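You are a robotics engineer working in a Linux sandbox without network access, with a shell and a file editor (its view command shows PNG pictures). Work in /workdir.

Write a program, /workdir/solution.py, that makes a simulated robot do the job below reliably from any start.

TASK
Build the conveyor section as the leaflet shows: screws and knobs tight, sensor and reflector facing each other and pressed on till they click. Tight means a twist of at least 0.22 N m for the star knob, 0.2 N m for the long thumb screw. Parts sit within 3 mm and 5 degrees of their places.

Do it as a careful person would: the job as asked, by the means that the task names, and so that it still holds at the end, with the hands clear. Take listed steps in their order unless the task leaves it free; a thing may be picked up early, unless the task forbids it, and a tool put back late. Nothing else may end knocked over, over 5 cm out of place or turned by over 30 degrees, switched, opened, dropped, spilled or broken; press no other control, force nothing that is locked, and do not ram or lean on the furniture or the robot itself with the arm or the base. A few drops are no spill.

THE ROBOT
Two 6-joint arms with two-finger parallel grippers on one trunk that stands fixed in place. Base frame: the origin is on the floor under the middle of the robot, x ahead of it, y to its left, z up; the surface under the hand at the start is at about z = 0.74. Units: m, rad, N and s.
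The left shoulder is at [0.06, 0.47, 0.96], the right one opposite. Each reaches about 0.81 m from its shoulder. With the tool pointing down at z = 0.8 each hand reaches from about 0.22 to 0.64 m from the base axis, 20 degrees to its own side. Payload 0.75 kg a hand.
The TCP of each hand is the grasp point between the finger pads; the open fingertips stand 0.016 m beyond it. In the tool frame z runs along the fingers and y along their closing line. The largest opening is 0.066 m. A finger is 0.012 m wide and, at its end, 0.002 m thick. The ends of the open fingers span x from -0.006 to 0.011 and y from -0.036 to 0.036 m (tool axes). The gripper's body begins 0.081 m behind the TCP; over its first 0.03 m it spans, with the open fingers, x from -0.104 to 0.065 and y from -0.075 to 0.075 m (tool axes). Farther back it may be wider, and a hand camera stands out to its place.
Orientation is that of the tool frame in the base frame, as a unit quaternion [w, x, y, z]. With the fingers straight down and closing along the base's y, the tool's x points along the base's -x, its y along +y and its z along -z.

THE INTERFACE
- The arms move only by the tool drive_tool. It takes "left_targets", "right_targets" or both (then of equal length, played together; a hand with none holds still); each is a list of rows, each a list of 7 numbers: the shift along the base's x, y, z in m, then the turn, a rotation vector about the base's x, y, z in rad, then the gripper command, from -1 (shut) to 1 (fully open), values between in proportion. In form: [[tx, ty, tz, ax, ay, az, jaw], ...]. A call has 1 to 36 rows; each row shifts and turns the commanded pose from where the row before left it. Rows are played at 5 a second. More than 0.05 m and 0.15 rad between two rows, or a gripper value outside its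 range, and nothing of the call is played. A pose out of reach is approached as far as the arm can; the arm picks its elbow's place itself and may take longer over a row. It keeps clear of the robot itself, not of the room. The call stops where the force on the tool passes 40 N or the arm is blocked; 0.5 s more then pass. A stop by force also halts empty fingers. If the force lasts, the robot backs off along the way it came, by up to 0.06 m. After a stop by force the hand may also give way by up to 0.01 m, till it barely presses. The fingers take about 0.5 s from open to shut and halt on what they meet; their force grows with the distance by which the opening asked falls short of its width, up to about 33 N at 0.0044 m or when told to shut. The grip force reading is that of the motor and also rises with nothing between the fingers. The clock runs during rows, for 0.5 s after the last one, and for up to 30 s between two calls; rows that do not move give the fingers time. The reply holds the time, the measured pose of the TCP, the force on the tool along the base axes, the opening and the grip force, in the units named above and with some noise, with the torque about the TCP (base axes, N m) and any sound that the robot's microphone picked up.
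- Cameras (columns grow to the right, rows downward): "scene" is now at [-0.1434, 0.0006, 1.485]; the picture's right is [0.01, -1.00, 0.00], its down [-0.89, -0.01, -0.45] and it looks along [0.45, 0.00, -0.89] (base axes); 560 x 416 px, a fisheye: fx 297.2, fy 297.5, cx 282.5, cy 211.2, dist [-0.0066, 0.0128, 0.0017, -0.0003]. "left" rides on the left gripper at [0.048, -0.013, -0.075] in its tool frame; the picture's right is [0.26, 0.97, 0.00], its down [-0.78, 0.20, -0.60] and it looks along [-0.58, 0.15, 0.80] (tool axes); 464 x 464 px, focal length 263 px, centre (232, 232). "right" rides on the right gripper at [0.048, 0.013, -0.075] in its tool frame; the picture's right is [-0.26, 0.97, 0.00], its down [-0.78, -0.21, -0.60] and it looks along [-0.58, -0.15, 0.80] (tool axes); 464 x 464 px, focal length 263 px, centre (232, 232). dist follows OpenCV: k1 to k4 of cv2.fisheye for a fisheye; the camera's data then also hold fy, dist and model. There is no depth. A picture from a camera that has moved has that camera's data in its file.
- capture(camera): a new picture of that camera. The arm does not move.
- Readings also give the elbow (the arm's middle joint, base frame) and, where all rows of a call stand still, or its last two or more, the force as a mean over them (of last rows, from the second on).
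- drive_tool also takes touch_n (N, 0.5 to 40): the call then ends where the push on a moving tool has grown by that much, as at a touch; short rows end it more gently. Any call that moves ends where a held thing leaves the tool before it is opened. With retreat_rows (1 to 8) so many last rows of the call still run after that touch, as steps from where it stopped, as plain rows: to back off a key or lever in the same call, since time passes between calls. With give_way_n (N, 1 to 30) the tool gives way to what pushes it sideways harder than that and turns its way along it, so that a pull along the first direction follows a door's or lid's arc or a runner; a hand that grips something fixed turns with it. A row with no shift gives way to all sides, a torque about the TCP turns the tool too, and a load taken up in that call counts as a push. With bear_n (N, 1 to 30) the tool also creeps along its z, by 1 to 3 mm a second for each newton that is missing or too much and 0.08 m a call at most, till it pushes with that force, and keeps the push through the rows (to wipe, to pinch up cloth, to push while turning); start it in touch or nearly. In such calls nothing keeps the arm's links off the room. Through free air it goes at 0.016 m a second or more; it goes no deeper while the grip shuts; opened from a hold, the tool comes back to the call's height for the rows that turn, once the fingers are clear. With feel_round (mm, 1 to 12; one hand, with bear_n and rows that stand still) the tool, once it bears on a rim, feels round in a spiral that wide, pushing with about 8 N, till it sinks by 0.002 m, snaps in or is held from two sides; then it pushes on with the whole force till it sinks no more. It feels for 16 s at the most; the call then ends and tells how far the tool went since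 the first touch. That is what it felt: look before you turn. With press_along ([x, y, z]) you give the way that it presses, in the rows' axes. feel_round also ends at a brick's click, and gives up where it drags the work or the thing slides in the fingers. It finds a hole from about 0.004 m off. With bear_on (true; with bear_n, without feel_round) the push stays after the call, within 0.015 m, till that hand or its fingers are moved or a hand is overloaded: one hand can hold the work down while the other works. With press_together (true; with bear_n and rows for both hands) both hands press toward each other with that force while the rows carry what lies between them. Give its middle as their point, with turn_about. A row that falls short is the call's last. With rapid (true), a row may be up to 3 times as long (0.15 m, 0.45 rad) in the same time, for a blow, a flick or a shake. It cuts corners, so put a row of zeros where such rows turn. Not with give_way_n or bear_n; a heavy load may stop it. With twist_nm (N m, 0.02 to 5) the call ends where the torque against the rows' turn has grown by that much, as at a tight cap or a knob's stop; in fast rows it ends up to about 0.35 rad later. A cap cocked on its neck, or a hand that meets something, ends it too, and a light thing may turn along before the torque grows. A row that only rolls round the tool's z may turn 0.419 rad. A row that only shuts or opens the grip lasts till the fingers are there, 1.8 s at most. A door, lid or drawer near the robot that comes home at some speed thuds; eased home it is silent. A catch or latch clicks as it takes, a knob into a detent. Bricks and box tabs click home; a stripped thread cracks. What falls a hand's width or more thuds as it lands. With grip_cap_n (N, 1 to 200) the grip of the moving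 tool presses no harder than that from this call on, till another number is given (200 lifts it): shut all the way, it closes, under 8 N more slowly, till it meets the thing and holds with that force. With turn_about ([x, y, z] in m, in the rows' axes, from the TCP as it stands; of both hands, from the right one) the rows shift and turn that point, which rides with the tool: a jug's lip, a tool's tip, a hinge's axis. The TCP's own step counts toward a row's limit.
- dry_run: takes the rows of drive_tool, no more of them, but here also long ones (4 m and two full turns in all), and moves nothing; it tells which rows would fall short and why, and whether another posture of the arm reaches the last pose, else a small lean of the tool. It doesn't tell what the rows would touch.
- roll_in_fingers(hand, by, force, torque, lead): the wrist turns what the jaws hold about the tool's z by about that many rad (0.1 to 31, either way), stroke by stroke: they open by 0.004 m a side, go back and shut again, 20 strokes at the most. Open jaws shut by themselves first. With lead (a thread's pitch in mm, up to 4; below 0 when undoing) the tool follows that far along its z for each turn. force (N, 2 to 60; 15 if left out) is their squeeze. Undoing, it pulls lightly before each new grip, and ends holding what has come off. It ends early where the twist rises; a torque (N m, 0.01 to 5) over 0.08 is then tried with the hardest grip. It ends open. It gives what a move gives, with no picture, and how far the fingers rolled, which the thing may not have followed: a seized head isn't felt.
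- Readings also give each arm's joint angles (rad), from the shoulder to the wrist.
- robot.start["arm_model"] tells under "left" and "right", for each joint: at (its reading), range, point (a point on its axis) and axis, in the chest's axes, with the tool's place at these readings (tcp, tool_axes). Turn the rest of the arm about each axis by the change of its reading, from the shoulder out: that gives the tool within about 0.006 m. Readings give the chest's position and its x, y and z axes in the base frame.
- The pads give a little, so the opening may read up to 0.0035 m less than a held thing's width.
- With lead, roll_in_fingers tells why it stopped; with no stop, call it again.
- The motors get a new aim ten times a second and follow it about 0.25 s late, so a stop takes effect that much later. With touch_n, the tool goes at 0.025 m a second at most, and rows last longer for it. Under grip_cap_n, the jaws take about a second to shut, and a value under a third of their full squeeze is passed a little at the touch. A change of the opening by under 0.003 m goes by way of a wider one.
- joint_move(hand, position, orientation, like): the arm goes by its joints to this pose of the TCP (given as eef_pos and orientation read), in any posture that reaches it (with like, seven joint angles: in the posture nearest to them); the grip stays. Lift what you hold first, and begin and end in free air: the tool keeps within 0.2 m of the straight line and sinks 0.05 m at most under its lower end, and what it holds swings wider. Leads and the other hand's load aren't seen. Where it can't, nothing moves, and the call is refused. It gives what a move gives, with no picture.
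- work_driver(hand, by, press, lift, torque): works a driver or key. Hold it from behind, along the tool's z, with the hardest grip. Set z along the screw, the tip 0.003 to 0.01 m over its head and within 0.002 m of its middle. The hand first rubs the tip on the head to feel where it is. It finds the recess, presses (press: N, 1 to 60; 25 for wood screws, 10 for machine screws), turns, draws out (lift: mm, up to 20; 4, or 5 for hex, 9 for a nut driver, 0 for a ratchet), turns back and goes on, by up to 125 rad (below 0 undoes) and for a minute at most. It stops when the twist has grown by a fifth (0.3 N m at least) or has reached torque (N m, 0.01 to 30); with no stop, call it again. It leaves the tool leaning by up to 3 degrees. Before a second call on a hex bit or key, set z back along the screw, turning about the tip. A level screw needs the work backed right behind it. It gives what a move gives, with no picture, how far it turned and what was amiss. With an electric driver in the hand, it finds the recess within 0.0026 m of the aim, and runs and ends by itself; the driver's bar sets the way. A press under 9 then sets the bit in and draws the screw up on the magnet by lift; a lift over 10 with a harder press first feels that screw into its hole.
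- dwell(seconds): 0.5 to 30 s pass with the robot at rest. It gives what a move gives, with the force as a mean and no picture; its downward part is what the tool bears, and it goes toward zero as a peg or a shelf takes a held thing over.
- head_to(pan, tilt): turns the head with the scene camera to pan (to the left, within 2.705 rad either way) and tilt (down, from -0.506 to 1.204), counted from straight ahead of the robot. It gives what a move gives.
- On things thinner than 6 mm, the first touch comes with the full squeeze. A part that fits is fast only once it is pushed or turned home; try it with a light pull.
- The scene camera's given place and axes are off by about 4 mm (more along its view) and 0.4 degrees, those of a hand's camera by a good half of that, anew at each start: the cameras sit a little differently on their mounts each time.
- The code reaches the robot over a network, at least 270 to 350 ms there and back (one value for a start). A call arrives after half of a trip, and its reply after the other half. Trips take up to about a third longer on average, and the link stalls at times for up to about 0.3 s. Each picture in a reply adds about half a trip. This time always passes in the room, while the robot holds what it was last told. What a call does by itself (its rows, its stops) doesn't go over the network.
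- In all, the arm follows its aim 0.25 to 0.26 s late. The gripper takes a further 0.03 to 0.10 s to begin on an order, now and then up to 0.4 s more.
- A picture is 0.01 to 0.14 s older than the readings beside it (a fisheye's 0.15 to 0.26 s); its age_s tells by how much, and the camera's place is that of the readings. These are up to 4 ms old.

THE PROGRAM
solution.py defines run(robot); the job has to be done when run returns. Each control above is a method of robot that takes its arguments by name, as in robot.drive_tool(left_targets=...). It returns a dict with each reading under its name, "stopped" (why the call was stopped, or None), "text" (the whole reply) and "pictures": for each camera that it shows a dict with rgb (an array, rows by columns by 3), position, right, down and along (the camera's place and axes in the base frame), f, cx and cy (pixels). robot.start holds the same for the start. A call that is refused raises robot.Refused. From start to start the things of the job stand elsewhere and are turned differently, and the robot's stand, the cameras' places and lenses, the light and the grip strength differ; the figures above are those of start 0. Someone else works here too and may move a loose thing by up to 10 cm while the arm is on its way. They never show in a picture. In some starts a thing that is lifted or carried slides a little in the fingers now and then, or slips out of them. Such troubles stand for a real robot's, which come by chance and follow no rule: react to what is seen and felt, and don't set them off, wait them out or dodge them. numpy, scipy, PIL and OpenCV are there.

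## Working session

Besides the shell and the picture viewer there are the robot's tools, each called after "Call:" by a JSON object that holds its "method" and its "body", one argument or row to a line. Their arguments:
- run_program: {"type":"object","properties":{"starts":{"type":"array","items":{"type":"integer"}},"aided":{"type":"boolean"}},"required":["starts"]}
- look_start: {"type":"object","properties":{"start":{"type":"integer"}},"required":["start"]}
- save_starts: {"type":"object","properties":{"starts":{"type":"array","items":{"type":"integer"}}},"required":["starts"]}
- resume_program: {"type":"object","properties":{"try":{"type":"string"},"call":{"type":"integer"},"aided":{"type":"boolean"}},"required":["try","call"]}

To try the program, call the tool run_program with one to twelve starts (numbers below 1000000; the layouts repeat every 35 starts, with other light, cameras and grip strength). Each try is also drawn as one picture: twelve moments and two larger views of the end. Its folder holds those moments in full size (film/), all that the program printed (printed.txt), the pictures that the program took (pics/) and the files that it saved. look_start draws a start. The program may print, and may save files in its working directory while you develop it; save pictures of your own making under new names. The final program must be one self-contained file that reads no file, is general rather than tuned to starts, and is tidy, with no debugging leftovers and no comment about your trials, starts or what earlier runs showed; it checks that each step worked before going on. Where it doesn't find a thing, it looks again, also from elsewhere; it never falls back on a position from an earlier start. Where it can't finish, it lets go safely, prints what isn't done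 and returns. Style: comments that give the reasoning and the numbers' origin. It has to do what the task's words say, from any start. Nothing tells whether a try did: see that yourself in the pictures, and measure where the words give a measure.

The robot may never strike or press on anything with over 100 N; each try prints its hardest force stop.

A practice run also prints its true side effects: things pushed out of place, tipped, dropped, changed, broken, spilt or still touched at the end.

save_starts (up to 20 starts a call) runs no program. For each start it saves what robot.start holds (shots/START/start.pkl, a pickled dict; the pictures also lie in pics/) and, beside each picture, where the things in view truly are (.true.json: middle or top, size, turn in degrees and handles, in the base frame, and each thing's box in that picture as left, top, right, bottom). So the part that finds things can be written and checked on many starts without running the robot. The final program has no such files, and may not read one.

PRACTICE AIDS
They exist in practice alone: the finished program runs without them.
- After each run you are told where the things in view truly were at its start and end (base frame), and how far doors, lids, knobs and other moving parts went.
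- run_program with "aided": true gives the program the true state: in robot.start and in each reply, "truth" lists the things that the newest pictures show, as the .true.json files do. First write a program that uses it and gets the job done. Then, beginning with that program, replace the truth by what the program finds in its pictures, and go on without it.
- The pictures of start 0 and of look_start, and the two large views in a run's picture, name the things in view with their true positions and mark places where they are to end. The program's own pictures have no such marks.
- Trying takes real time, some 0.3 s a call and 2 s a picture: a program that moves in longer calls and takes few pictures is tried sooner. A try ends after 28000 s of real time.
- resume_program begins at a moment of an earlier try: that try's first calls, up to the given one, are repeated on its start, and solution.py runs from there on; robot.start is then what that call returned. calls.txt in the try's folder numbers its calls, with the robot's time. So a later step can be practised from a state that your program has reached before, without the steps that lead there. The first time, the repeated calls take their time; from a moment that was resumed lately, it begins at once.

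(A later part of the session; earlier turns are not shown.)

```bash
cd /workdir; ls; wc -l src/*.py; cat mk.sh; ls dev; ls runs | tail -20
```

```text
dev
mk.sh
old
pics
runs
shots
solution.py
src
start0
   141 src/p1_math.py
   336 src/p2_vision.py
   221 src/p3_parts.py
   240 src/p4_overview.py
   349 src/p5_robot.py
   324 src/p6_bench.py
   292 src/p7_hands.py
   496 src/p8_job.py
  2399 total
#!/bin/bash
# mk.sh out extra...
out=$1; shift
cat /workdir/src/p*.py /workdir/dev/dbg.py "$@" > $out
all.sh
b1.py
b2.py
b3.py
b4.py
base.py
c1.pkl
c1.py
c2.py
c3.py
c4.py
c5.py
c6.pkl
c6.py
collect.py
crop.py
d1.py
d2.py
dbg.py
drops.py
e1.py
e2.py
e3.py
e4.py
e5.py
e6.py
ed.py
eyes.pkl
f1.py
f2.pkl
f2.py
f3.pkl
f3.py
f4.py
f5.py
f6.py
f7.py
f8.py
fixa.pkl
fixb.pkl
g1.py
g2.py
g3.py
h1.py
inject.py
kin.py
kin0.py
m.png
modes.py
mon.sh
mont.py
norollers.py
o1.py
o2.py
o3.py
off.py
p1.py
plot.py
rep.py
s1.py
s10.py
s11.py
s2.py
s3.py
s4.py
s5.py
s6.py
s7.py
s8.py
s9.py
summ.py
summ2.py
t1.py
t2.py
t3.py
t4.py
t5.py
t6.py
t7.py
t9.py
vis0.py
x1.py
x2.py
x3.py
x4.py
x5.py
xl.py
y1.py
031_start110
031_start111
031_start70
031_start74
031_start78
031_start80
031_start90
031_start99
032_start1016
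032_start1017
032_start1018
032_start1020
032_start1021
032_start1022
032_start1024
032_start1026
032_start1027
032_start1028
032_start1029
032_start1030
```

```bash
cd /workdir; cat src/p1_math.py src/p2_vision.py
```

```text
import math
from collections import namedtuple
from functools import cached_property, lru_cache
from itertools import product

import cv2
import numpy as np
from scipy.spatial.transform import Rotation

MM = 0.001
DEG = math.pi / 180
TABLE = 0.74  # height of the bench, from the robot's description
EX, EY, EZ = np.eye(3)


# ---------------------------------------------------------------- geometry
# Poses are 4 x 4 matrices in the base frame unless their name says otherwise.

def rot(vector):
    if np.ndim(vector) > 1:
        return Rotation.from_rotvec(vector).as_matrix()
    return cv2.Rodrigues(np.asarray(vector, float))[0]


def rotvec(matrix):
    return Rotation.from_matrix(matrix).as_rotvec()


def pose(R=np.eye(3), p=(0, 0, 0)):
    T = np.eye(4)
    T[:3, :3], T[:3, 3] = R, p
    return T


def flat(x, y, yaw=0.0, z=TABLE):
    return pose(rot(EZ * yaw), (x, y, z))


def at(x=0, y=0, z=0, R=np.eye(3)):
    """A pose given in millimetres."""
    return pose(R, np.array([x, y, z]) * MM)


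def inv(T):
    return pose(T[:3, :3].T, -T[:3, :3].T @ T[:3, 3])


def carry(T, points):
    return np.asarray(points) @ T[:3, :3].T + T[:3, 3]


def shifted(T, step):
    return pose(T[:3, :3], T[:3, 3] + step)


def raised(T, height):
    return shifted(T, EZ * height)


def at_height(T, z):
    return raised(T, z - T[2, 3])


def spins(T, axis, degrees):
    """T turned about one of its own axes by each of these angles."""
    return [T @ pose(rot(axis * d * DEG)) for d in degrees]


def swivelled(T, point, turn):
    """T turned about a point by a rotation vector."""
    return pose(rot(turn), point) @ shifted(T, -point)


def nudged(T, d):
    """T shifted by d[:3] and turned about its own origin by d[3:], both in base axes."""
    return pose(rot(d[3:]) @ T[:3, :3], T[:3, 3] + d[:3])


def gap(A, B):
    """The nudge that takes B to A."""
    return np.r_[A[:3, 3] - B[:3, 3], rotvec(A[:3, :3] @ B[:3, :3].T)]


def norm(v):
    return float(np.linalg.norm(v))


def unit(v):
    v = np.asarray(v, float)
    return v / np.maximum(np.linalg.norm(v, axis=-1, keepdims=True), 1e-12)


def heading(T):
    return math.atan2(T[1, 0], T[0, 0])


def wrap(angle):
    return (angle + math.pi) % (2 * math.pi) - math.pi


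def angle_between(a, b):
    return math.acos(np.clip(unit(a) @ unit(b), -1, 1))


# ---------------------------------------------------------------- arm kinematics
# Link lengths and joint ranges are those of robot.start["arm_model"]. Joint angles
# here are six, and all count the same way round on both arms.

SIGN = {"left": 1, "right": -1}
UPPER_ARM, ELBOW_OFFSET, FOREARM, HAND = 0.3, 0.0595, 0.3, 0.1997
JOINT_LOW = np.array([-3.05, -1.81, 0.04, -3.05, -1.83, -3.05])
JOINT_HIGH = np.array([3.05, 1.22, 3.10, 3.05, 2.19, 3.05])
DOWN = np.diag([-1.0, 1.0, -1.0])


def forward(shoulder, q):
    """The tool's pose at joint angles q, and its Jacobian."""
    links = ((2, (0, 0, 0)), (1, (ELBOW_OFFSET, 0, UPPER_ARM)), (1, (0, 0, FOREARM)),
             (2, (0, 0, 0)), (1, (0, 0, 0)), (2, (0, 0, HAND)))
    R, p, points, axes = np.eye(3), shoulder, [], []
    for angle, (axis, link) in zip(q, links):
        points.append(p)
        axes.append(R[:, axis])
        c, s = math.cos(angle), math.sin(angle)
        R = R @ ([[c, -s, 0], [s, c, 0], [0, 0, 1]] if axis == 2 else [[c, 0, s], [0, 1, 0], [-s, 0, c]])
        p = p + R @ link
    return pose(R, p), np.vstack([np.cross(axes, p - np.array(points)).T, np.transpose(axes)])


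def inverse(shoulder, T):
    """Joint angles for a tool pose with the elbow up; past its reach the arm is left nearly straight."""
    w = T[:3, 3] - HAND * T[:3, 2] - shoulder
    upper, offset = math.hypot(ELBOW_OFFSET, UPPER_ARM), math.atan2(ELBOW_OFFSET, UPPER_ARM)
    bend = math.acos(np.clip((w @ w - upper ** 2 - FOREARM ** 2) / (2 * upper * FOREARM), -1, 0.998))
    swing = math.atan2(w[1], w[0])
    pitch = (math.atan2(math.hypot(w[0], w[1]), w[2]) - offset
             - math.atan2(FOREARM * math.sin(bend), upper + FOREARM * math.cos(bend)))
    W = (rot(EZ * swing) @ rot(EY * (pitch + bend + offset))).T @ T[:3, :3]
    return np.array([swing, pitch, bend + offset, math.atan2(W[1, 2], W[0, 2]),
                     math.acos(np.clip(W[2, 2], -1, 1)), math.atan2(W[2, 1], -W[2, 0])])


# ---------------------------------------------------------------- pictures and outlines

class Shape:
    """A thing's outline for edge matching, and the solids that can hide it. Sizes go in as mm."""

    def __init__(self, spacing):
        self.spacing = spacing
        self.points, self.tangents = np.zeros((0, 3)), np.zeros((0, 3))
        self.boxes, self.rods = [], []

    def path(self, *corners):
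        for a, b in zip(np.array(corners[:-1], float), np.array(corners[1:], float)):
            count = max(1, round(norm(b - a) / self.spacing))
            along = (np.arange(count)[:, None] + 0.5) / count
            self.points = np.vstack([self.points, (a + (b - a) * along) * MM])
            self.tangents = np.vstack([self.tangents, np.tile(unit(b - a), (count, 1))])

    def ring(self, centre, radius, axis=2):
        count = max(10, round(2 * math.pi * radius / self.spacing))
        turn = np.arange(count + 1) * 2 * math.pi / count
        circle = np.c_[np.cos(turn), np.sin(turn), 0 * turn] * radius / math.cos(math.pi / count)
        for a, b in zip(np.roll(circle, axis + 1, 1)[:-1] + centre, np.roll(circle, axis + 1, 1)[1:] + centre):
            self.points = np.vstack([self.points, (a + b) / 2 * MM])
            self.tangents = np.vstack([self.tangents, unit(b - a)])

    def box(self, a, b, edges=False):
        low, high = np.minimum(a, b), np.maximum(a, b)
        self.boxes.append((low * MM, high * MM))
        if edges:
            around = [(low[0], low[1]), (high[0], low[1]), (high[0], high[1]), (low[0], high[1])]
            for z in (low[2], high[2]):
                self.path(*[(*c, z) for c in around + around[:1]])
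            for c in around:
                self.path((*c, low[2]), (*c, high[2]))

    def rod(self, start, length, radius, axis=2, rims=(), outline=True):
        """A cylinder along one of the thing's axes; rims names the ends (0, 1) that show as edges."""
        count = max(2, round(length / self.spacing)) if outline else 0
        self.rods.append((np.array(start) * MM, length * MM, radius * MM, axis, count))
        for end in rims:
            self.ring(np.array(start) + np.eye(3)[axis] * length * end, radius, axis)

    def outline(self, eye):
        """Edge points with their tangents; a cylinder's two side lines depend on the eye's place."""
        points, tangents = [self.points], [self.tangents]
        for start, length, radius, axis, count in self.rods:
            along = np.eye(3)[axis]
            out = eye - start - along * (eye - start)[axis]
            cos = min(radius / max(norm(out), 1e-9), 1.0)
            line = start + np.outer((np.arange(count) + 0.5) / max(count, 1) * length, along)
            for side in (-1, 1):
                sideways = side * math.sqrt(1 - cos ** 2) * np.cross(along, unit(out))
                points.append(line + radius * (cos * unit(out) + sideways))
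                tangents.append(np.tile(along, (count, 1)))
        return np.vstack(points), np.vstack(tangents)

    def hides(self, points, eye, grow=-0.4 * MM):
        """Which points have one of the solids between them and the eye."""
        ray = eye - points
        ray = np.where(np.abs(ray) < 1e-9, 1e-9, ray)
        hidden = np.zeros(len(points), bool)
        if self.boxes:
            low, high = np.array(self.boxes).transpose(1, 0, 2)
            t0 = (low - grow - points[:, None]) / ray[:, None]
            t1 = (high + grow - points[:, None]) / ray[:, None]
            hidden |= (np.minimum(t0, t1).max(2).clip(0) < np.maximum(t0, t1).min(2).clip(None, 1)).any(1)
        for start, length, radius, axis, _ in self.rods:
            o, d = np.roll(points - start, -axis - 1, 1), np.roll(ray, -axis - 1, 1)
            a, b = (d[:, :2] ** 2).sum(1), (o[:, :2] * d[:, :2]).sum(1)
            root = np.sqrt((b ** 2 - a * ((o[:, :2] ** 2).sum(1) - (radius + grow) ** 2)).clip(0))
            t0, t1 = (-grow - o[:, 2]) / d[:, 2], (length + grow - o[:, 2]) / d[:, 2]
            enter = np.maximum((-b - root) / a, np.minimum(t0, t1)).clip(0)
            hidden |= enter < np.minimum((-b + root) / a, np.maximum(t0, t1)).clip(None, 1)
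        return hidden

    def distance(self, points):
        """Each point's distance from the solids; 0 inside them."""
        nearest = np.full(len(points), np.inf)
        if self.boxes:
            low, high = np.array(self.boxes).transpose(1, 0, 2)
            outside = np.maximum(low - points[:, None], points[:, None] - high).clip(0)
            nearest = np.sqrt((outside ** 2).sum(2).min(1))
        for start, length, radius, axis, _ in self.rods:
            o = np.roll(points - start, -axis - 1, 1)
            nearest = np.minimum(nearest, np.hypot((np.hypot(o[:, 0], o[:, 1]) - radius).clip(0),
                                                   np.maximum(-o[:, 2], o[:, 2] - length).clip(0)))
        return nearest

    @cached_property
    def bounds(self):
        corners = np.vstack([self.points] + [np.array(box) for box in self.boxes])
        return corners.min(0), corners.max(0)

    @cached_property
    def middle(self):
        return sum(self.bounds) / 2

    @cached_property
    def solids(self):
        """The corners of each solid."""
        corners = [np.array([(x, y, z) for x, y, z in product(*np.transpose(box))]) for box in self.boxes]
        circle = [(math.cos(a), math.sin(a)) for a in np.arange(12) * math.pi / 6]
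        for start, length, radius, axis, _ in self.rods:
            corners.append(start + np.roll([(radius * c, radius * s, h) for c, s in circle for h in (0, length)], axis + 1, 1))
        return corners

    @cached_property
    def size(self):
        return norm(self.bounds[1] - self.bounds[0])

    @cached_property
    def skin(self):
        """A thinned set of surface points, for collision checks."""
        points = np.vstack([self.outline(self.middle + eye)[0] for eye in np.eye(3)])
        return points[np.unique(np.round(points / 0.008), axis=0, return_index=True)[1]]


class View:
    """One picture with its camera's pose T (columns: right, down, along)."""

    EDGE = 0.02  # the slope of sqrt(brightness) per pixel at which an edge counts half

    def __init__(self, picture):
        self.rgb = np.asarray(picture["rgb"])
        self.focal = np.array([picture["f"], picture.get("fy", picture["f"])])
        self.centre = np.array([picture["cx"], picture["cy"]]) - 0.5
        self.fisheye = picture.get("dist")
        u, _, v = np.linalg.svd(np.c_[picture["right"], picture["down"], picture["along"]])
        self.T = pose(u @ v, picture["position"])
        self.blind = np.zeros(self.rgb.shape[:2], np.uint8)  # pixels that the fingers cover
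        self.screens = []  # (shape, pose) of things known to stand in the view
        self.frame_score = 0.0
        # Scaled to a like brightness, and the root evens out the grain of dark and bright parts.
        level = np.percentile(self.rgb[::4, ::4].max(2), 75)
        smooth = cv2.GaussianBlur(np.sqrt(self.rgb.astype(np.float32) * (0.6 / max(level, 30)) + 0.01), (0, 0), 0.7)
        self.gx = cv2.Sobel(smooth, -1, 1, 0, scale=1 / 8)
        self.gy = cv2.Sobel(smooth, -1, 0, 1, scale=1 / 8)

    def pixels(self, points):
        P = carry(inv(self.T), points)
        if self.fisheye is None:
            return P[..., :2] / np.maximum(P[..., 2:], 1e-3) * self.focal + self.centre
        radius = np.maximum(np.linalg.norm(P[..., :2], axis=-1, keepdims=True), 1e-9)
        angle = np.arctan2(radius, P[..., 2:])
        bent = angle * np.polyval([*self.fisheye[::-1], 1], angle ** 2)
        return P[..., :2] / radius * bent * self.focal + self.centre

    def sees(self, pixels):
        i = np.round(pixels).astype(int)
        ok = (i >= 2).all(-1) & (i < np.array(self.blind.shape[::-1]) - 2).all(-1)
        ok[ok] = self.blind[i[ok][:, 1], i[ok][:, 0]] == 0
        return ok

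    def normals(self, points, tangents):
        along = unit(self.pixels(points + 1e-4 * tangents) - self.pixels(points))
        return np.stack([-along[..., 1], along[..., 0]], -1)

    def cone(self, shape, T):
        """The direction in which a shape is seen, and roughly its angular radius."""
        ray = carry(T, shape.middle) - self.T[:3, 3]
        distance = norm(ray)
        return ray / distance, 0.6 * shape.size / distance

    def edges(self, shape, T):
        """The visible edge points of a shape at pose T, and their tangents."""
        eye = carry(inv(T), self.T[:3, 3])
        local, tangents = shape.outline(eye)
        points = carry(T, local)
        keep = np.flatnonzero(self.sees(self.pixels(points)))
        keep = keep[~shape.hides(local[keep], eye)]
        sight, size = self.cone(shape, T)
        for other, where in self.screens:
            other_sight, other_size = self.cone(other, where)
            if norm(sight - other_sight) < size + other_size and (other is not shape or norm(where[:3, 3] - T[:3, 3]) > 0.015):
                back = inv(where)
                keep = keep[~other.hides(carry(back, points[keep]), carry(back, self.T[:3, 3]), grow=0.5 * MM)]
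        return points[keep], tangents[keep] @ T[:3, :3].T

    def match(self, pixels, normals, reach):
        """For each point the offset along its normal to the likeliest parallel edge, and that edge's weight."""
        steps = np.arange(-reach - 1, reach + 1.01, 0.5)
        along = np.c_[normals[:, 1], -normals[:, 0]]
        gx = gy = 0
        for k in (-1.2, 0, 1.2):
            where = ((pixels + k * along)[:, None] + normals[:, None] * steps[:, None]).astype(np.float32)
            gx = gx + cv2.remap(self.gx, where, None, cv2.INTER_LINEAR) / 3
            gy = gy + cv2.remap(self.gy, where, None, cv2.INTER_LINEAR) / 3
        across, beside = (np.linalg.norm(gx * d[:, 0, None, None] + gy * d[:, 1, None, None], axis=2)
                          for d in (normals, along))
        g = (across - beside).clip(0)
        mid = g[:, 1:-1]
        weight = mid ** 2 / (mid ** 2 + self.EDGE ** 2) * (mid > g[:, :-2]) * (mid >= g[:, 2:])
        k = np.argmax(weight * np.exp(-0.5 * (steps[1:-1] / (0.6 * reach)) ** 2), 1)
        row = np.arange(len(pixels))
        a, b, c = g[row, k], g[row, k + 1], g[row, k + 2]
        peak = 0.25 * (a - c) / np.minimum(a - 2 * b + c, -1e-9)
        return steps[k + 1] + peak * (weight[row, k] > 0), weight[row, k]

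    def pulls(self, shape, T, reach):
        """For each visible edge point of a shape: how a nudge moves it across its edge, and its match and normal."""
        points, tangents = self.edges(shape, T)
        if len(points) < 12:
            return None
        pixels, normals = self.pixels(points), self.normals(points, tangents)
        J = np.stack([((self.pixels(points + 1e-5 * e) - pixels) * normals).sum(1) / 1e-5 for e in np.eye(3)], 1)
        return (np.c_[J, np.cross(points - T[:3, 3], J)], *self.match(pixels, normals, reach), normals)

    @cached_property
    def maps(self):
        """Blurred edge strength, for each of eight directions."""
        maps = []
        for turn in np.arange(8) * math.pi / 8:
            c, s = math.cos(turn), math.sin(turn)
            g = (np.linalg.norm(self.gx * c + self.gy * s, axis=2)
                 - 1.5 * np.linalg.norm(self.gy * c - self.gx * s, axis=2)).clip(0)
            maps.append(cv2.GaussianBlur(g * g / (g * g + self.EDGE ** 2), (0, 0), 1.6))
        return np.array(maps)

    def directions(self, points, tangents):
        normals = self.normals(points, tangents)
        return np.round(np.arctan2(normals[:, 1], normals[:, 0]) / (math.pi / 8)).astype(int) % 8

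    def mute_known(self):
        """Takes the edges of the known things out of the maps, so that a search is not drawn to them."""
        points, tangents = (np.vstack(part) for part in zip(*(self.edges(shape, T) for shape, T in self.screens)))
        known = np.zeros(self.maps.shape, np.uint8)
        known[(self.directions(points, tangents), *np.round(self.pixels(points)).astype(int).T[::-1])] = 1
        for k in range(8):
            self.maps[k][cv2.dilate(known[k - 1] | known[k] | known[k - 7], np.ones((7, 7), np.uint8)) > 0] *= 0.25

    def agreement(self, points, tangents):
        """Mean edge strength under each of several outlines (first axis); quick and blurred, for searching."""
        pixels = self.pixels(points)
        seen = self.sees(pixels)
        i = np.round(pixels).astype(int) * seen[..., None]
        return np.where(seen, self.maps[self.directions(points[len(points) // 2], tangents), i[..., 1], i[..., 0]], 0.08).mean(1)


class Fit:
    """A pose found by edge matching. score is the share of the outline that met an edge,
    count the number of visible outline points, and sureness the inverse covariance of a nudge."""

    def __init__(self, T, score=0.0, count=0, sureness=np.zeros((6, 6))):
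        self.T, self.score, self.count, self.sureness = T, score, count, sureness


def spread(shift_mm, turn_deg, axes=np.eye(3)):
    """Inverse covariance of a nudge with these deviations along and about the given axes."""
    W = np.zeros((6, 6))
    W[:3, :3] = axes @ np.diag(1 / (np.ones(3) * shift_mm * MM) ** 2) @ axes.T
    W[3:, 3:] = axes @ np.diag(1 / (np.ones(3) * turn_deg * DEG) ** 2) @ axes.T
    return W


def robust_step(J, offsets, weights, reach, prior, pull):
    """Weighted least squares that discounts stray matches. Neighbouring points err alike,
    so each counts as if it were only good to the search reach."""
    step = np.zeros(J.shape[1])
    for _ in range(4):
        w = weights / (1 + ((offsets - J @ step) / (0.4 * reach)) ** 2) / reach ** 2
        step = np.linalg.solve((J.T * w) @ J + prior, (J.T * w) @ offsets + prior @ pull)
    return step, weights * np.exp(-0.5 * ((offsets - J @ step) / 0.8) ** 2), (J.T * w) @ J


def fit(views, shape, T, prior, expected=None, reaches=(6, 4, 3, 2, 1.5, 1.5)):
    """Pulls a shape from pose T onto the edges of one picture or a list of them, held to the expected pose by the prior."""
    expected = T if expected is None else expected
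    for reach in reaches:
        pulls = list(filter(None, (view.pulls(shape, T, reach) for view in (views if isinstance(views, list) else [views]))))
        if not pulls:
            return Fit(T)
        J, offsets, weights, _ = (np.concatenate(part) for part in zip(*pulls))
        step, met, sureness = robust_step(J, offsets, weights, reach, prior, gap(expected, T))
        T = nudged(T, step)
    # Many parallel edges count little more than a few, or the sides of a long thing would outvote its ends.
    crowding = np.concatenate([0.02 + ((n @ n[::1 + len(n) // 100].T) ** 8).mean(1) for *_, n in pulls])
    return Fit(T, float(np.average(met, weights=crowding ** -0.8)), len(met), sureness)


def best_slides(views, shape, poses, slides, keep):
    """Each pose goes by whichever of the slides suits the pictures best; gives the few that then suit best."""
    found = []
    for T in poses:
        scores = np.zeros(len(slides))
        for view in views:
            points, tangents = view.edges(shape, T)
            if len(points) >= 12:
                some = slice(None, None, 1 + len(points) * len(views) // 150)
                scores += view.agreement(points[some] + slides[:, None], tangents[some])
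        found.append((scores.max(), shifted(T, slides[np.argmax(scores)])))
    return [T for _, T in sorted(found, key=lambda f: -f[0])[:keep]]


def search(view, shape, T, span, turns, keep=4):
    """The likeliest poses among T slid up to span over the table and turned about the vertical."""
    step = 2.5 * norm(T[:3, 3] - view.T[:3, 3]) / view.focal[0]  # the edge maps are that many pixels wide
    grid = np.arange(-math.ceil(span / step), math.ceil(span / step) + 1) * step
    slides = np.array([(x, y, 0) for x in grid for y in grid])
    middle = carry(T, shape.middle)
    found = []
    for turn in turns:
        turned = swivelled(T, middle, EZ * turn)
        points, tangents = view.edges(shape, turned)
        if len(points) >= 12:
            some = slice(None, None, 1 + len(points) // 160)
            scores = view.agreement(points[some] + slides[:, None], tangents[some])
            for _ in range(keep):
                k = np.argmax(scores)
                found.append((scores[k], turn, slides[k], shifted(turned, slides[k])))
                scores[np.linalg.norm(slides - slides[k], axis=1) < 2.5 * step] = -1
    size = np.ptp(shape.points, axis=0).max() / 2
    chosen = []
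    for _, turn, slide, where in sorted(found, key=lambda f: -f[0]):
        if len(chosen) < keep and all(norm(slide - s) + abs(wrap(turn - t)) * size > 2.4 * step for t, s, _ in chosen):
            chosen.append((turn, slide, where))
    return [where for _, _, where in chosen]


def search_aim(view, shape, T, keep=6):
    """The likeliest poses if the camera is aimed up to 7 degrees otherwise than it reads."""
    points, tangents = view.edges(shape, T)
    if len(points) < 12:
        return []
    some, eye = slice(None, None, 1 + len(points) // 250), view.T[:3, 3]
    grid = np.arange(-32, 33, 2.5) / view.focal[0]
    turns = np.array([(a, b, c * DEG) for a in grid for b in grid for c in (-6, -4, -2, 0, 2, 4, 6)])
    Rs = rot(turns @ view.T[:3, :3].T)
    scores = view.agreement(np.einsum("kij,nj->kni", Rs, points[some] - eye) + eye, tangents[some])
    found = []
    for _ in range(keep):
        k = np.argmax(scores)
        found.append(pose(Rs[k], eye - Rs[k] @ eye) @ T)
        scores[np.linalg.norm((turns - turns[k])[:, :2], axis=1) < 7 / view.focal[0]] = -1
    return found
```

```bash
cd /workdir; cat src/p3_parts.py src/p4_overview.py
```

```text
# ---------------------------------------------------------------- the parts
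# Sizes (mm) were measured by fitting these outlines to close hand-camera pictures.

SLOTS = [-148 + 50 * k for k in range(6)]  # along the frame, whose x points to the end plate
WALL_Y, WALL_TOP, AXLE_Z = 77, 56, 45.3
GUIDE_PIN, STUD, SENSOR_PIN = -123, -23, 77
STUD_TOP, SENSOR_PIN_TOP = 88, 90
PLATE_TOP, HOLE_X, HOLE_Y = 42, 157, 36


def frame_shape():
    s = Shape(5)
    for m in (-1, 1):
        inner, outer, back = m * 65.8, m * 88, m * 80  # a wall's two faces, and the back of its slots
        s.box((-173, inner, 7.5), (173, outer, 41.3))
        s.box((-173, back, 39), (127, outer, WALL_TOP))
        s.path((173, outer, 7.5), (-173, outer, 7.5), (-173, outer, WALL_TOP), (127, outer, WALL_TOP),
               (127, outer, 41.3), (173, outer, 41.3), (173, outer, 7.5))
        s.path((127, inner, 7.5), (-173, inner, 7.5), (-173, inner, WALL_TOP), (-173, outer, WALL_TOP))
        s.path((127, inner, 41.3), (127, inner, WALL_TOP), (127, outer, WALL_TOP))
        ends = [-173] + [x + e * 7.5 for x in SLOTS for e in (-1, 1)] + [127]
        for a, b in zip(ends[::2], ends[1::2]):
            s.path((a, inner, WALL_TOP), (b, inner, WALL_TOP))
            s.box((a, inner, 39), (b, outer, WALL_TOP))
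            s.box((max(a - 2.8, -173), inner, 39), (min(b + 2.8, 127), outer, 52))
        for x in SLOTS:
            s.path((x - 7.5, back, WALL_TOP), (x + 7.5, back, WALL_TOP))
            s.path((x - 4.7, inner, 41.3), (x + 4.7, inner, 41.3))
            for e in (-1, 1):
                s.path((x + e * 7.5, back, WALL_TOP), (x + e * 7.5, inner, WALL_TOP),
                       (x + e * 4.7, inner, 52), (x + e * 4.7, inner, 41.3))
                s.path((x + e * 4.7, inner, 52), (x + e * 4.7, back, 52))
        for x, top, radius in ((GUIDE_PIN, 76.5, 3.75), (STUD, STUD_TOP, 3.6), (SENSOR_PIN, SENSOR_PIN_TOP, 3.75)):
            s.rod((x, m * WALL_Y, WALL_TOP), top - WALL_TOP - 0.8, radius)
            s.ring((x, m * WALL_Y, top - 0.5), radius - 0.3)
        s.ring((HOLE_X, m * HOLE_Y, PLATE_TOP), 4)
    for x in (-155, -23):  # cross members
        s.box((x - 12, -66, 9), (x + 12, 66, 25.5))
        for e in (-12, 12):
            for z in (9, 25.5):
                s.path((x + e, -66, z), (x + e, 66, z))
    s.box((127, -67, 9), (173, 67, PLATE_TOP))
    s.path((127, -66, PLATE_TOP), (127, 66, PLATE_TOP))
    s.path((173, -88, PLATE_TOP), (173, 88, PLATE_TOP))
    return s


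def roller_shape(half=61, radius=14, axle=3.6, end=78):
    s = Shape(3)
    s.rod((-half, 0, 0), 2 * half, radius, axis=0, rims=(0, 1))
    s.rod((-end, 0, 0), end - half, axle, axis=0, rims=(0,))
    s.rod((half, 0, 0), end - half, axle, axis=0, rims=(1,))
    return s


def rail_shape(half=146, width=11, height=22, hole=4.5):
    s = Shape(4)
    s.box((-half, -width, 0), (half, width, height), edges=True)
    for x in (-100, 0, 100):
        s.ring((x, 0, height), hole)
    return s


def stop_shape(front=-22, wall=-14, back=14, base=8, half=55.8, top=44, hole=4.3, pad=-26, low=15, high=39, side=51):
    """The end stop, with its origin under the middle between its holes and its bumper toward -x."""
    s = Shape(3)
    profile = [(front, 0), (front, top), (wall, top), (wall, base), (back, base), (back, 0)]
    s.box((front, -half, 0), (wall, half, top))
    s.box((front, -half, 0), (back, half, base))
    s.box((pad, -side, low), (front + 1, side, high))
    for m in (-1, 1):
        s.path(*[(x, m * half, z) for x, z in profile + profile[:1]])
        s.ring((0, m * HOLE_Y, base), hole)
    for x, z in profile:
        s.path((x, -half, z), (x, half, z))
    s.path((pad, -side, high), (pad, -side, low), (pad, side, low), (pad, side, high))
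    return s


def screw_shape(thread=16, neck=57, length=71, core=3.8, shank=6.9, head=12.6):
    """The thumb screw, standing on its tip."""
    s = Shape(2)
    s.rod((0, 0, 0), thread, core, rims=(0,))
    s.rod((0, 0, thread), neck - thread, shank, rims=(0,))
    s.rod((0, 0, neck), length - neck, head, rims=(0, 1))
    return s


def knob_shape(hub=8.7, under=15.4, rim=22.8, top=25, mean=16.96, lobe=2.36, face=0.88, recess=0.32):
    """The star knob, with one of its five lobes toward x. Its top face and recess are smaller stars."""
    s = Shape(3)
    s.rod((0, 0, 0), under, hub, rims=(0,))
    turn = np.linspace(0, 2 * math.pi, 51)
    star = (mean + lobe * np.cos(5 * turn))[:, None] * np.c_[np.cos(turn), np.sin(turn)]
    for outline, z in ((star, under), (star, rim), (star * face, top), (star[::2] * recess, top)):
        s.path(*[(x, y, z) for x, y in outline])
    for size, low, high in ((1, under, rim), (face, rim, top)):
        s.rod((0, 0, low), high - low, size * (mean - lobe) - 0.3, outline=False)
        for tip in star[:50:10]:
            s.rod((*size * (tip - 6 * unit(tip)), low), high - low, size * 5.8, outline=False)
    return s


def eye_shape(lens, socket=9.9, low=(-9.9, -12, 13.9), high=(9.9, 12, 40.1), bend=1.6):
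    """The light sensor or its reflector: a box with rounded edges on a socket. Its red lens or panel faces x,
    like the white arrow on its top."""
    s = Shape(2)
    s.rod((0, 0, 0), low[2] + bend, socket, rims=(0,))
    for axis, along in enumerate(np.eye(3)):
        s.box(low + bend * (1 - along), high - bend * (1 - along))
        for corner in product(*[(low[k] + bend, high[k] - bend)[:1 + (k != axis)] for k in range(3)]):
            s.rod(corner, high[axis] - low[axis] - 2 * bend, bend, axis)
    s.path(*[(x, y, high[2]) for x, y in ((8.4, 0), (-6.1, 7.3), (-6.1, -7.3), (8.4, 0))])
    if lens:
        s.rod((high[0], 0, 28.2), 2, 6.3, axis=0, rims=(0, 1))
    else:
        s.box((0, -9.65, 17.6), (11.3, 9.65, 37.6))
        s.path(*[(11.3, m * 9.65, z) for m, z in ((-1, 17.6), (1, 17.6), (1, 37.6), (-1, 37.6), (-1, 17.6))])
    return s


def block_shape():
    s = Shape(4)
    s.box((-60, -25, 0), (60, 25, 20), edges=True)
    for x in (-35, 35):
        s.ring((x, 0, 20), 4.3)
    return s


def leaflet_shape():
    """An A3 board, with its origin in the middle of its lower edge."""
    s = Shape(10)
    s.box((0, -210, 0), (6, 210, 297))
    s.path((0, -210, 0), (0, 210, 0), (0, 210, 297), (0, -210, 297), (0, -210, 0))
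    return s


FRAME = frame_shape()
PAD = np.array([3, 0, 10]) * MM  # the middle of the finger pads in the tool frame


class Kind:
    """A kind of thing: how it looks, lies and is gripped.

    rest: its pose when it lies on the table at x = y = yaw = 0.
    turns: how many like poses it has in a full turn on the table."""

    def __init__(self, name, shape, rest, turns, grasps=()):
        self.name, self.shape, self.rest, self.turns = name, shape, rest, turns
        self.lobes = range(-32, 33, 8) if turns == 5 else [0]  # turns to try where only its outline tells them apart
        self.grasps = sorted(grasps, key=lambda g: g.cost + (g.lean / 34) ** 2)  # the likeliest first

    def freedom(self, span):
        """The prior for fitting it as it lies. A screw may rest on its tip or on its shoulder."""
        rise, tilt = (1.5, 2) if self is SCREW else (0.7, 0.3)
        return spread((span / MM, span / MM, rise), (tilt, tilt, 20))

    def rests(self, T):
        """The heights at which it may lie: a roller in its rack is 8 mm higher than one on the table."""
        if self is ROLLER and T[2, 3] < TABLE + 0.03 and abs(T[2, 0]) < 0.05:
            return [at_height(T, TABLE + z * MM) for z in (22, 14)]
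        return [T]

    def lying(self, x, y, yaw):
        """Its pose on the table with its middle over x, y."""
        T = flat(0, 0, yaw) @ self.rest
        return shifted(T, np.r_[[x, y] - carry(T, self.shape.middle)[:2], 0])

    def alike(self, T):
        """Poses that come to the same as T, since the part is round or alike at both ends."""
        if self is ROLLER:
            return [S for end in spins(T, EZ, (0, 180)) for S in spins(end, EX, range(-42, 43, 6))]
        return spins(T, EZ, range(0, 360, {SCREW: 12, KNOB: 30, RAIL: 180}.get(self, 360)))


# tool: the tool's pose in the part's frame. skews: by how many degrees the open fingers may come at it askew.
Grasp = namedtuple("Grasp", "tool width cost lean skews")


def grasps(point, width, yaws=(0, 180), leans=range(-60, 43, 6), cost=0.0, skews=(0,)):
    """Grasps with this point (mm) between the pads. The tool points along the part's -z, turned by
    each yaw and then leant about its closing line by each lean (degrees)."""
    turns = [(rot(EZ * yaw * DEG) @ DOWN @ rot(EY * lean * DEG), lean) for yaw in yaws for lean in leans]
    return [Grasp(pose(R, np.array(point) * MM - R @ PAD), width * MM, cost, lean, skews) for R, lean in turns]


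ROLLER = Kind("roller", roller_shape(), at(z=14), 2,
              [g for x in (-30, 0, 30) for g in grasps((x, 0, 0), 28, cost=abs(x) / 8, skews=(0, -22, 22, -42, 42))])
RAIL = Kind("guide rail", rail_shape(), at(), 2,
            [g for x in (-30, -15, 0, 15, 30) for g in grasps((x, 0, 13), 22, cost=abs(x) / 25)])
STOP = Kind("end stop", stop_shape(), at(), 1, grasps((-20, 0, 33), 12, (90, 270), skews=(0, -20, 20, -40, 40)))
# The screw lies on its head's rim and its tip. It is gripped with the camera on the tip's side.
SCREW = Kind("thumb screw", screw_shape(), at(z=3.5, R=rot(EY * 82 * DEG)), 1,
             grasps((0, 0, 64), 25, [0], range(-106, -39, 6))
             + grasps((-2, 0, 34), 14, [0], range(-124, -63, 6), 1.5, (0, -25, 25, -45, 45)))
# The knob is gripped with its axis on the tool's, so that the wrist alone can turn it.
KNOB = Kind("star knob", knob_shape(), at(), 5, grasps((-3, 0, 19.5), 35, [0]))
EYE_GRASPS = (grasps((0, 0, 30), 24, skews=(0, -12, 12))
              + grasps((0, 0, 34), 21, (90, 270), cost=0.3, skews=(0, -12, 12)))
SENSOR = Kind("light sensor", eye_shape(lens=True), at(), 1, EYE_GRASPS)
REFLECTOR = Kind("reflector", eye_shape(lens=False), at(), 1, EYE_GRASPS)
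BASE = Kind("frame", FRAME, at(), 1)
BLOCK = Kind("wooden block", block_shape(), at(), 2)
LEAFLET = Kind("leaflet", leaflet_shape(), at(z=5, R=rot(EY * 30 * DEG)), 1)

# How many there are of each kind, and the merit (see Overview) that parts true finds from false ones.
STOCK = {RAIL: (2, 0.33), STOP: (1, 0.25), BLOCK: (1, 0.24), ROLLER: (6, 0.22),
         SENSOR: (1, 0.1), REFLECTOR: (1, 0.17), SCREW: (2, 0.22), KNOB: (2, 0.24)}


class Thing:
    """Something on the bench. seat is its pose in the frame's axes, while it rests on the frame."""

    def __init__(self, kind, T):
        self.kind, self.shape, self.name, self.T, self.seat = kind, kind.shape, kind.name, T, None
        self.doubtful = False  # it was found in an odd pose, and no grip has yet borne that out

    @property
    def centre(self):
        return carry(self.T, self.shape.middle)

# ---------------------------------------------------------------- finding things in a wide view

CELL = 0.003
GRID = np.stack(np.meshgrid(np.arange(0.18, 0.95, CELL), np.arange(-0.81, 0.81, CELL), indexing="ij"), -1)


def blur(a, sigma):
    return cv2.GaussianBlur(a.astype(np.float32), (0, 0), sigma)


def grown(mask, cells):
    return cv2.dilate(mask.astype(np.uint8), cv2.getStructuringElement(cv2.MORPH_ELLIPSE, (2 * cells + 1,) * 2)) > 0


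def ramp(value, low, high):
    return ((value - low) / (high - low)).clip(0, 1)


def level(points, height):
    """Points of the plan, at a height over the table."""
    return np.concatenate([points, np.full((*points.shape[:-1], 1), TABLE + height)], -1)


@lru_cache(maxsize=None)
def footprint(kind, yaw):
    """The cells under a lying part, in a window round its middle."""
    half = round(kind.shape.size / 2 / CELL) + 8
    if yaw:
        turn = cv2.getRotationMatrix2D((half, half), yaw / DEG, 1)
        return cv2.warpAffine(footprint(kind, 0).astype(np.float32), turn, (2 * half + 1,) * 2) > 0.5
    window = np.stack(np.meshgrid(*[np.arange(-half, half + 1) * CELL] * 2, indexing="ij"), -1)
    back = inv(kind.lying(0, 0, 0))
    return kind.shape.hides(carry(back, level(window, 0).reshape(-1, 3)), carry(back, 99 * EZ), 0).reshape(2 * half + 1, -1)


def cells_under(solids):
    cells = np.zeros(GRID.shape[:2], bool)
    for shape, T in solids:
        for corners in shape.solids:
            outline = np.round((carry(T, corners)[:, :2] - GRID[0, 0]) / CELL).astype(np.int32)
            cv2.fillConvexPoly(cells.view(np.uint8), cv2.convexHull(outline[:, ::-1].copy()), 1)
    return cells


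def overlap(image, mask):
    """The mean of an image under a mask, for every place of the mask."""
    return cv2.filter2D(image.astype(np.float32), -1, mask / mask.sum(), borderType=cv2.BORDER_CONSTANT)


class Overview:
    """What stands out from the bench in a picture. The bench's colour changes smoothly with light and
    sheen, so it is followed outward from its bluest-green patches for as long as no edge is met."""

    def __init__(self, view, bench=None):
        """bench: the cells of the bench's top, if they are known already."""
        self.view = view
        r, g, b = np.moveaxis(np.log(view.rgb.astype(np.float32) + 10), -1, 0)
        colour = blur(np.stack([(r + g + b) / 3, r - g, g - b], -1), 0.6)
        soft = blur(colour, 0.9)
        slope = np.hypot(cv2.Sobel(soft, -1, 1, 0), cv2.Sobel(soft, -1, 0, 1)).max(2) / 8
        central = self.covered((np.abs(GRID - (0.55, 0)) < (0.22, 0.6)).all(2) if bench is None else bench) & (slope < 0.03)
        if central.sum() < 200:
            central = slope <= np.median(slope)
        teal = central & (colour[..., 1] < np.percentile(colour[central][:, 1], 20) + 0.15)
        teal &= np.abs(colour[..., 2] - np.median(colour[teal][:, 2])) < 0.12
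        bare = teal = ~grown(~teal, 1)
        for _ in range(12):
            small = cv2.resize(np.dstack([colour * bare[..., None], bare]), None, fx=0.5, fy=0.5,
                               interpolation=cv2.INTER_AREA)
            small = blur(small, 1.8) + 0.02 * blur(small, 6) + 1e-4 * small.mean((0, 1))
            bright, red, yellow = np.moveaxis(colour - cv2.resize(small[..., :3] / small[..., 3:], r.shape[::-1]), -1, 0)
            # Grey parts differ from the bench by 0.25 to 0.4 in log red over green; shadows darken it by up to 0.5.
            odd = np.max([red / 0.22, bright / 0.4, -bright / 0.75, np.abs(yellow) / 0.25], 0).clip(0, 1)
            smooth = (odd < 0.4) & (slope < 0.04) & (view.blind == 0)
            patches = cv2.connectedComponents(smooth.astype(np.uint8), connectivity=4)[1]
            bare = np.isin(patches, patches[teal]) & smooth
        self.bare = self.plan(bare | (odd < 0.4) & grown(bare, 2) & (bright > -0.2), 0) > 0.5
        self.odd, self.dark = odd, ramp(bright, 0.6, -0.1)
        plain = odd * ramp(np.abs(yellow), 0.4, 0.25)
        warm = ramp(yellow, 0.1, 0.25)  # strong light washes the colours out, so these are lenient
        self.signs = {BASE: odd, LEAFLET: odd, ROLLER: plain, RAIL: plain * ramp(bright, -0.2, 0.4),
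                      STOP: odd * (0.4 + 0.3 * warm + 0.3 * ramp(yellow, 0.4, 0.7)), BLOCK: odd * (0.55 + 0.45 * warm),
                      SENSOR: ramp(yellow, -0.08, -0.3), REFLECTOR: warm * ramp(red, 0.35, 0.7),
                      KNOB: plain * ramp(bright, 0.7, 0.2), SCREW: np.maximum(plain, ramp(bright, -0.3, -0.7))}
        if bench is None:
            hull = cv2.convexHull(np.argwhere(self.bare | (np.abs(GRID - (0.55, 0)) < 0.01).all(2))[:, ::-1].astype(np.int32))
            bench = ~grown(cv2.fillConvexPoly(np.zeros(self.bare.shape, np.uint8), hull, 1) == 0, 2)
        self.bench, self.on_bench = bench, self.covered(bench)
        self.open = view.blind == 0  # pixels that are not yet accounted for

    def covered(self, cells):
        """The pixels that show these cells of the table."""
        pixels = self.view.pixels(level(GRID[cells], 0))
        mask = np.zeros(self.view.blind.shape, bool)
        mask[tuple(np.round(pixels[self.view.sees(pixels)]).astype(int).T[::-1])] = True
        return ~grown(~grown(mask, 4), 4)

    def plan(self, image, height):
        """An image of the picture's size, laid out on GRID at a height over the table."""
        pixels = self.view.pixels(level(GRID, height)).astype(np.float32)
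        return cv2.remap(image.astype(np.float32), pixels, None, cv2.INTER_LINEAR)

    def silhouette(self, shape, T):
        mask = np.zeros(self.view.blind.shape, np.uint8)
        for corners in shape.solids:
            pixels = self.view.pixels(carry(T, corners)).clip(-2000, 2500)
            cv2.fillConvexPoly(mask, cv2.convexHull(np.round(pixels).astype(np.int32)), 1)
        return mask > 0

    def account_for(self, solids, margin=2):
        for shape, T in solids:
            self.open = self.open & ~grown(self.silhouette(shape, T), margin)

    def guesses(self, kind, keep, allowed):
        """The likeliest poses of a lying part: its colour fills its footprint, and the bench shows round it."""
        height = carry(kind.lying(0, 0, 0), kind.shape.middle)[2] - TABLE + 0.006 * (kind is ROLLER)
        inside, around = (self.plan(a * self.open * self.on_bench, height) for a in (self.signs[kind], self.odd))
        best, yaws = np.zeros(inside.shape), np.zeros(inside.shape)
        for yaw in np.arange(0, math.pi, max(0.015 / kind.shape.size, 4 * DEG)) if kind.shape.size > 0.07 else [0]:
            body = footprint(kind, yaw)
            score = overlap(inside, body) * (1 - 0.7 * overlap(around, grown(body, 4 if kind is ROLLER else 6) & ~grown(body, 1)))
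            yaws[score > best] = yaw
            best = np.maximum(best, score)
        best *= allowed
        while keep and best.max() > 0.12:
            k = np.unravel_index(np.argmax(best), best.shape)
            yield raised(kind.lying(*GRID[k], yaws[k]), 0.006 * (kind is ROLLER))
            best[np.linalg.norm((GRID - GRID[k]) @ rot(EZ * yaws[k])[:2, :2] / (0.02 + kind.shape.size / 6, 0.025), axis=2) < 1] = 0
            keep -= 1

    def blocked(self):
        """The cells beyond the bench or under something that is not accounted for. Shadows stand out less than that."""
        return grown(~grown(self.plan(self.odd * self.open, 0.004) < 0.85, 1), 1) | ~self.bench

    def find_large(self, kind, x, turns):
        """The frame or the leaflet, by its edges alone, anywhere near the middle of the bench."""
        starts = search(self.view, kind.shape, kind.lying(x, 0.03, 0), 0.24, np.array(turns) * DEG, 8)
        fits = [fit(self.view, kind.shape, T, kind.freedom(0.02), reaches=(4, 2.5, 1.5, 1.5)) for T in starts]
        best = max(fits, key=lambda f: f.score * self.tint(kind, f.T), default=Fit(None))
        if kind is BASE and best.count:  # end for end it looks much the same, so that is always tried too
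            turned = search(self.view, FRAME, best.T, 0.008, [math.pi], 3)
            fits = [best] + [fit(self.view, FRAME, T, kind.freedom(0.02), reaches=(4, 2.5, 1.5, 1.5)) for T in turned]
            best = max(fits, key=lambda f: f.score)
        return best

    def find(self, kind, keep, allowed):
        """Edge fits of a lying part round the likeliest places."""
        step = min(0.008 / kind.shape.size, 12 * DEG)
        if kind.shape.size < 0.1:
            span, turns = 0.3 * kind.shape.size, np.arange(0, 2 * math.pi / kind.turns, step)
        else:
            span, turns = 0.015, [k * step + half for k in range(-3, 4) for half in (0, math.pi)[:3 - kind.turns]]
        for guess in self.guesses(kind, keep, allowed):
            yield max((fit(self.view, kind.shape, T, kind.freedom(span), reaches=(4, 2.5, 1.5, 1.5))
                       for rest in kind.rests(guess) for T in search(self.view, kind.shape, rest, span, turns, 4)),
                      key=lambda f: f.score, default=Fit(guess))

    def tint(self, kind, T):
        """How much of a part's silhouette has its colour and is not yet accounted for.
        A part may overhang the bench, but the floor there tells less."""
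        mask = self.silhouette(kind.shape, T) & (self.view.blind == 0)
        return float((self.signs[kind] * self.open * (0.5 + 0.5 * self.on_bench))[mask].mean()) if mask.any() else 0.0

    def marks(self, kind):
        """Where the picture has a part's colour, whatever it lies on. Known things of that colour count little."""
        marks = self.signs[kind] * (self.dark if kind in (KNOB, SCREW) else 1)
        return marks * np.where(self.open, 1, 0.6 if kind in (KNOB, SCREW, STOP) else 1)

    def marked(self, kind, T):
        mask = self.silhouette(kind.shape, T) & (self.view.blind == 0)
        return self.signs[kind][mask].mean() if mask.any() else 0.5

    def merit(self, kind, found):
        """How well a fit stands for a part that is seen whole: its edges match, it has the colour, and the bench
        shows beyond both its ends. (An outline also fits on a piece of something longer, but then that goes on.)"""
        mask = self.silhouette(kind.shape, found.T)
        if not found.count or self.view.sees(self.view.pixels(carry(found.T, kind.shape.skin))).mean() < 0.97:
            return 0.0
        unseen = self.view.blind > 0
        ring = grown(mask, 6) & ~grown(mask, 2) & (self.open & self.on_bench | unseen)
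        body = np.argwhere(mask)
        lengthwise = np.linalg.eigh(np.cov(body.T))[1][:, 1]
        along, odd = np.argwhere(ring) @ lengthwise, np.maximum(self.odd, unseen)[ring]
        ends = along < (body @ lengthwise).min() + 1, along > (body @ lengthwise).max() - 1
        return found.score * self.tint(kind, found.T) * (1 - max(odd[end].sum() / (end.sum() + 3) for end in ends))


def cube(reach_mm, step_mm):
    return np.array(list(product(np.arange(-reach_mm, reach_mm + 0.1, step_mm) * MM, repeat=3)))


def find_anyhow(sights, kind, spot):
    """Finds a part that may lie any way up, and on or against other things, in several pictures of one spot.
    Long parts are sought by their edges, and all but the longest also where their colour shows in all the pictures."""
    views, shape, groups = [sight.view for sight in sights], kind.shape, []
    solids = views[0].screens
    for view in views:
        view.mute_known()

    def in_room(points):
        return np.all([other.distance(carry(inv(T), points)) > 0 for other, T in solids], 0) & (points[:, 2] > TABLE)

    if shape.size > 0.07:
        for view, height in zip(views, (0.025, 0.003, 0.05)):
            lying = raised(kind.lying(*spot[:2], 0), height)
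            for T in search(view, shape, lying, 0.12, np.arange(0, 2 * math.pi / kind.turns, 0.008 / shape.size), 4):
                middle, axis = carry(T, shape.middle), T[:3, np.argmax(np.ptp(shape.bounds, axis=0))]
                ray = unit(middle - view.T[:3, 3])
                slides = np.array([(a * ray + b * axis) * MM for a in range(-45, 46, 3) for b in range(-16, 17, 4)])
                tilts = [swivelled(T, middle, unit(np.cross(EZ, axis)) * tilt * DEG) for tilt in range(-36, 37, 3)]
                groups.append(best_slides(views, shape, tilts, slides, 2))
    if kind not in (ROLLER, RAIL):
        cells = cube(140, 4)
        cells = cells[(cells[:, 2] > 0.006) & (cells[:, 2] < 0.11)] + (*spot[:2], TABLE)
        odds = np.ones(len(cells))
        for sight in sights:
            pixels = sight.view.pixels(cells)
            seen = sight.view.sees(pixels)
            i = np.round(pixels).astype(int) * seen[:, None]
            odds *= np.where(seen, blur(sight.marks(kind), 5)[i[:, 1], i[:, 0]], 0.3)
        odds *= in_room(cells)
        ups = [unit(up) for up in product((-1, 0, 1), repeat=3) if any(up)]
        turns = [rot(EZ * yaw * DEG) @ Rotation.align_vectors([EZ], [up])[0].as_matrix() for up in ups
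                 for yaw in range(0, 360, 10 if kind is STOP else 20)]
        for _ in range(3):
            centre = cells[np.argmax(odds)]
            odds[np.linalg.norm(cells - centre, axis=1) < 0.6 * shape.size] = 0
            poses = [pose(R, centre - R @ shape.middle) for R in turns]
            groups.append(best_slides(views, shape, poses, cube(12, 4) * (1 + 0.6 * (shape.size > 0.07)), 8))
    fits = []
    for poses in groups:
        for step in np.array([0.012, 0.008, 0.005]) / shape.size:
            turned = [swivelled(T, carry(T, shape.middle), m * axis * step) for T in poses for axis in np.eye(3) for m in (-1, 1)]
            poses = best_slides(views, shape, poses + turned, cube(4, 2), min(len(poses), 4))
        fits += [fit(views, shape, T, spread(5, 10), reaches=(4, 3, 2, 1.5, 1.5)) for T in poses]
    for found in fits:
        inside = carry(found.T, shape.middle + 0.7 * (shape.skin - shape.middle))
        found.score *= ramp(in_room(inside).mean(), 0.7, 0.95) * (0.5 + 0.5 * np.mean([s.marked(kind, found.T) for s in sights]))
    return max(fits, key=lambda f: f.score, default=Fit(None))
```

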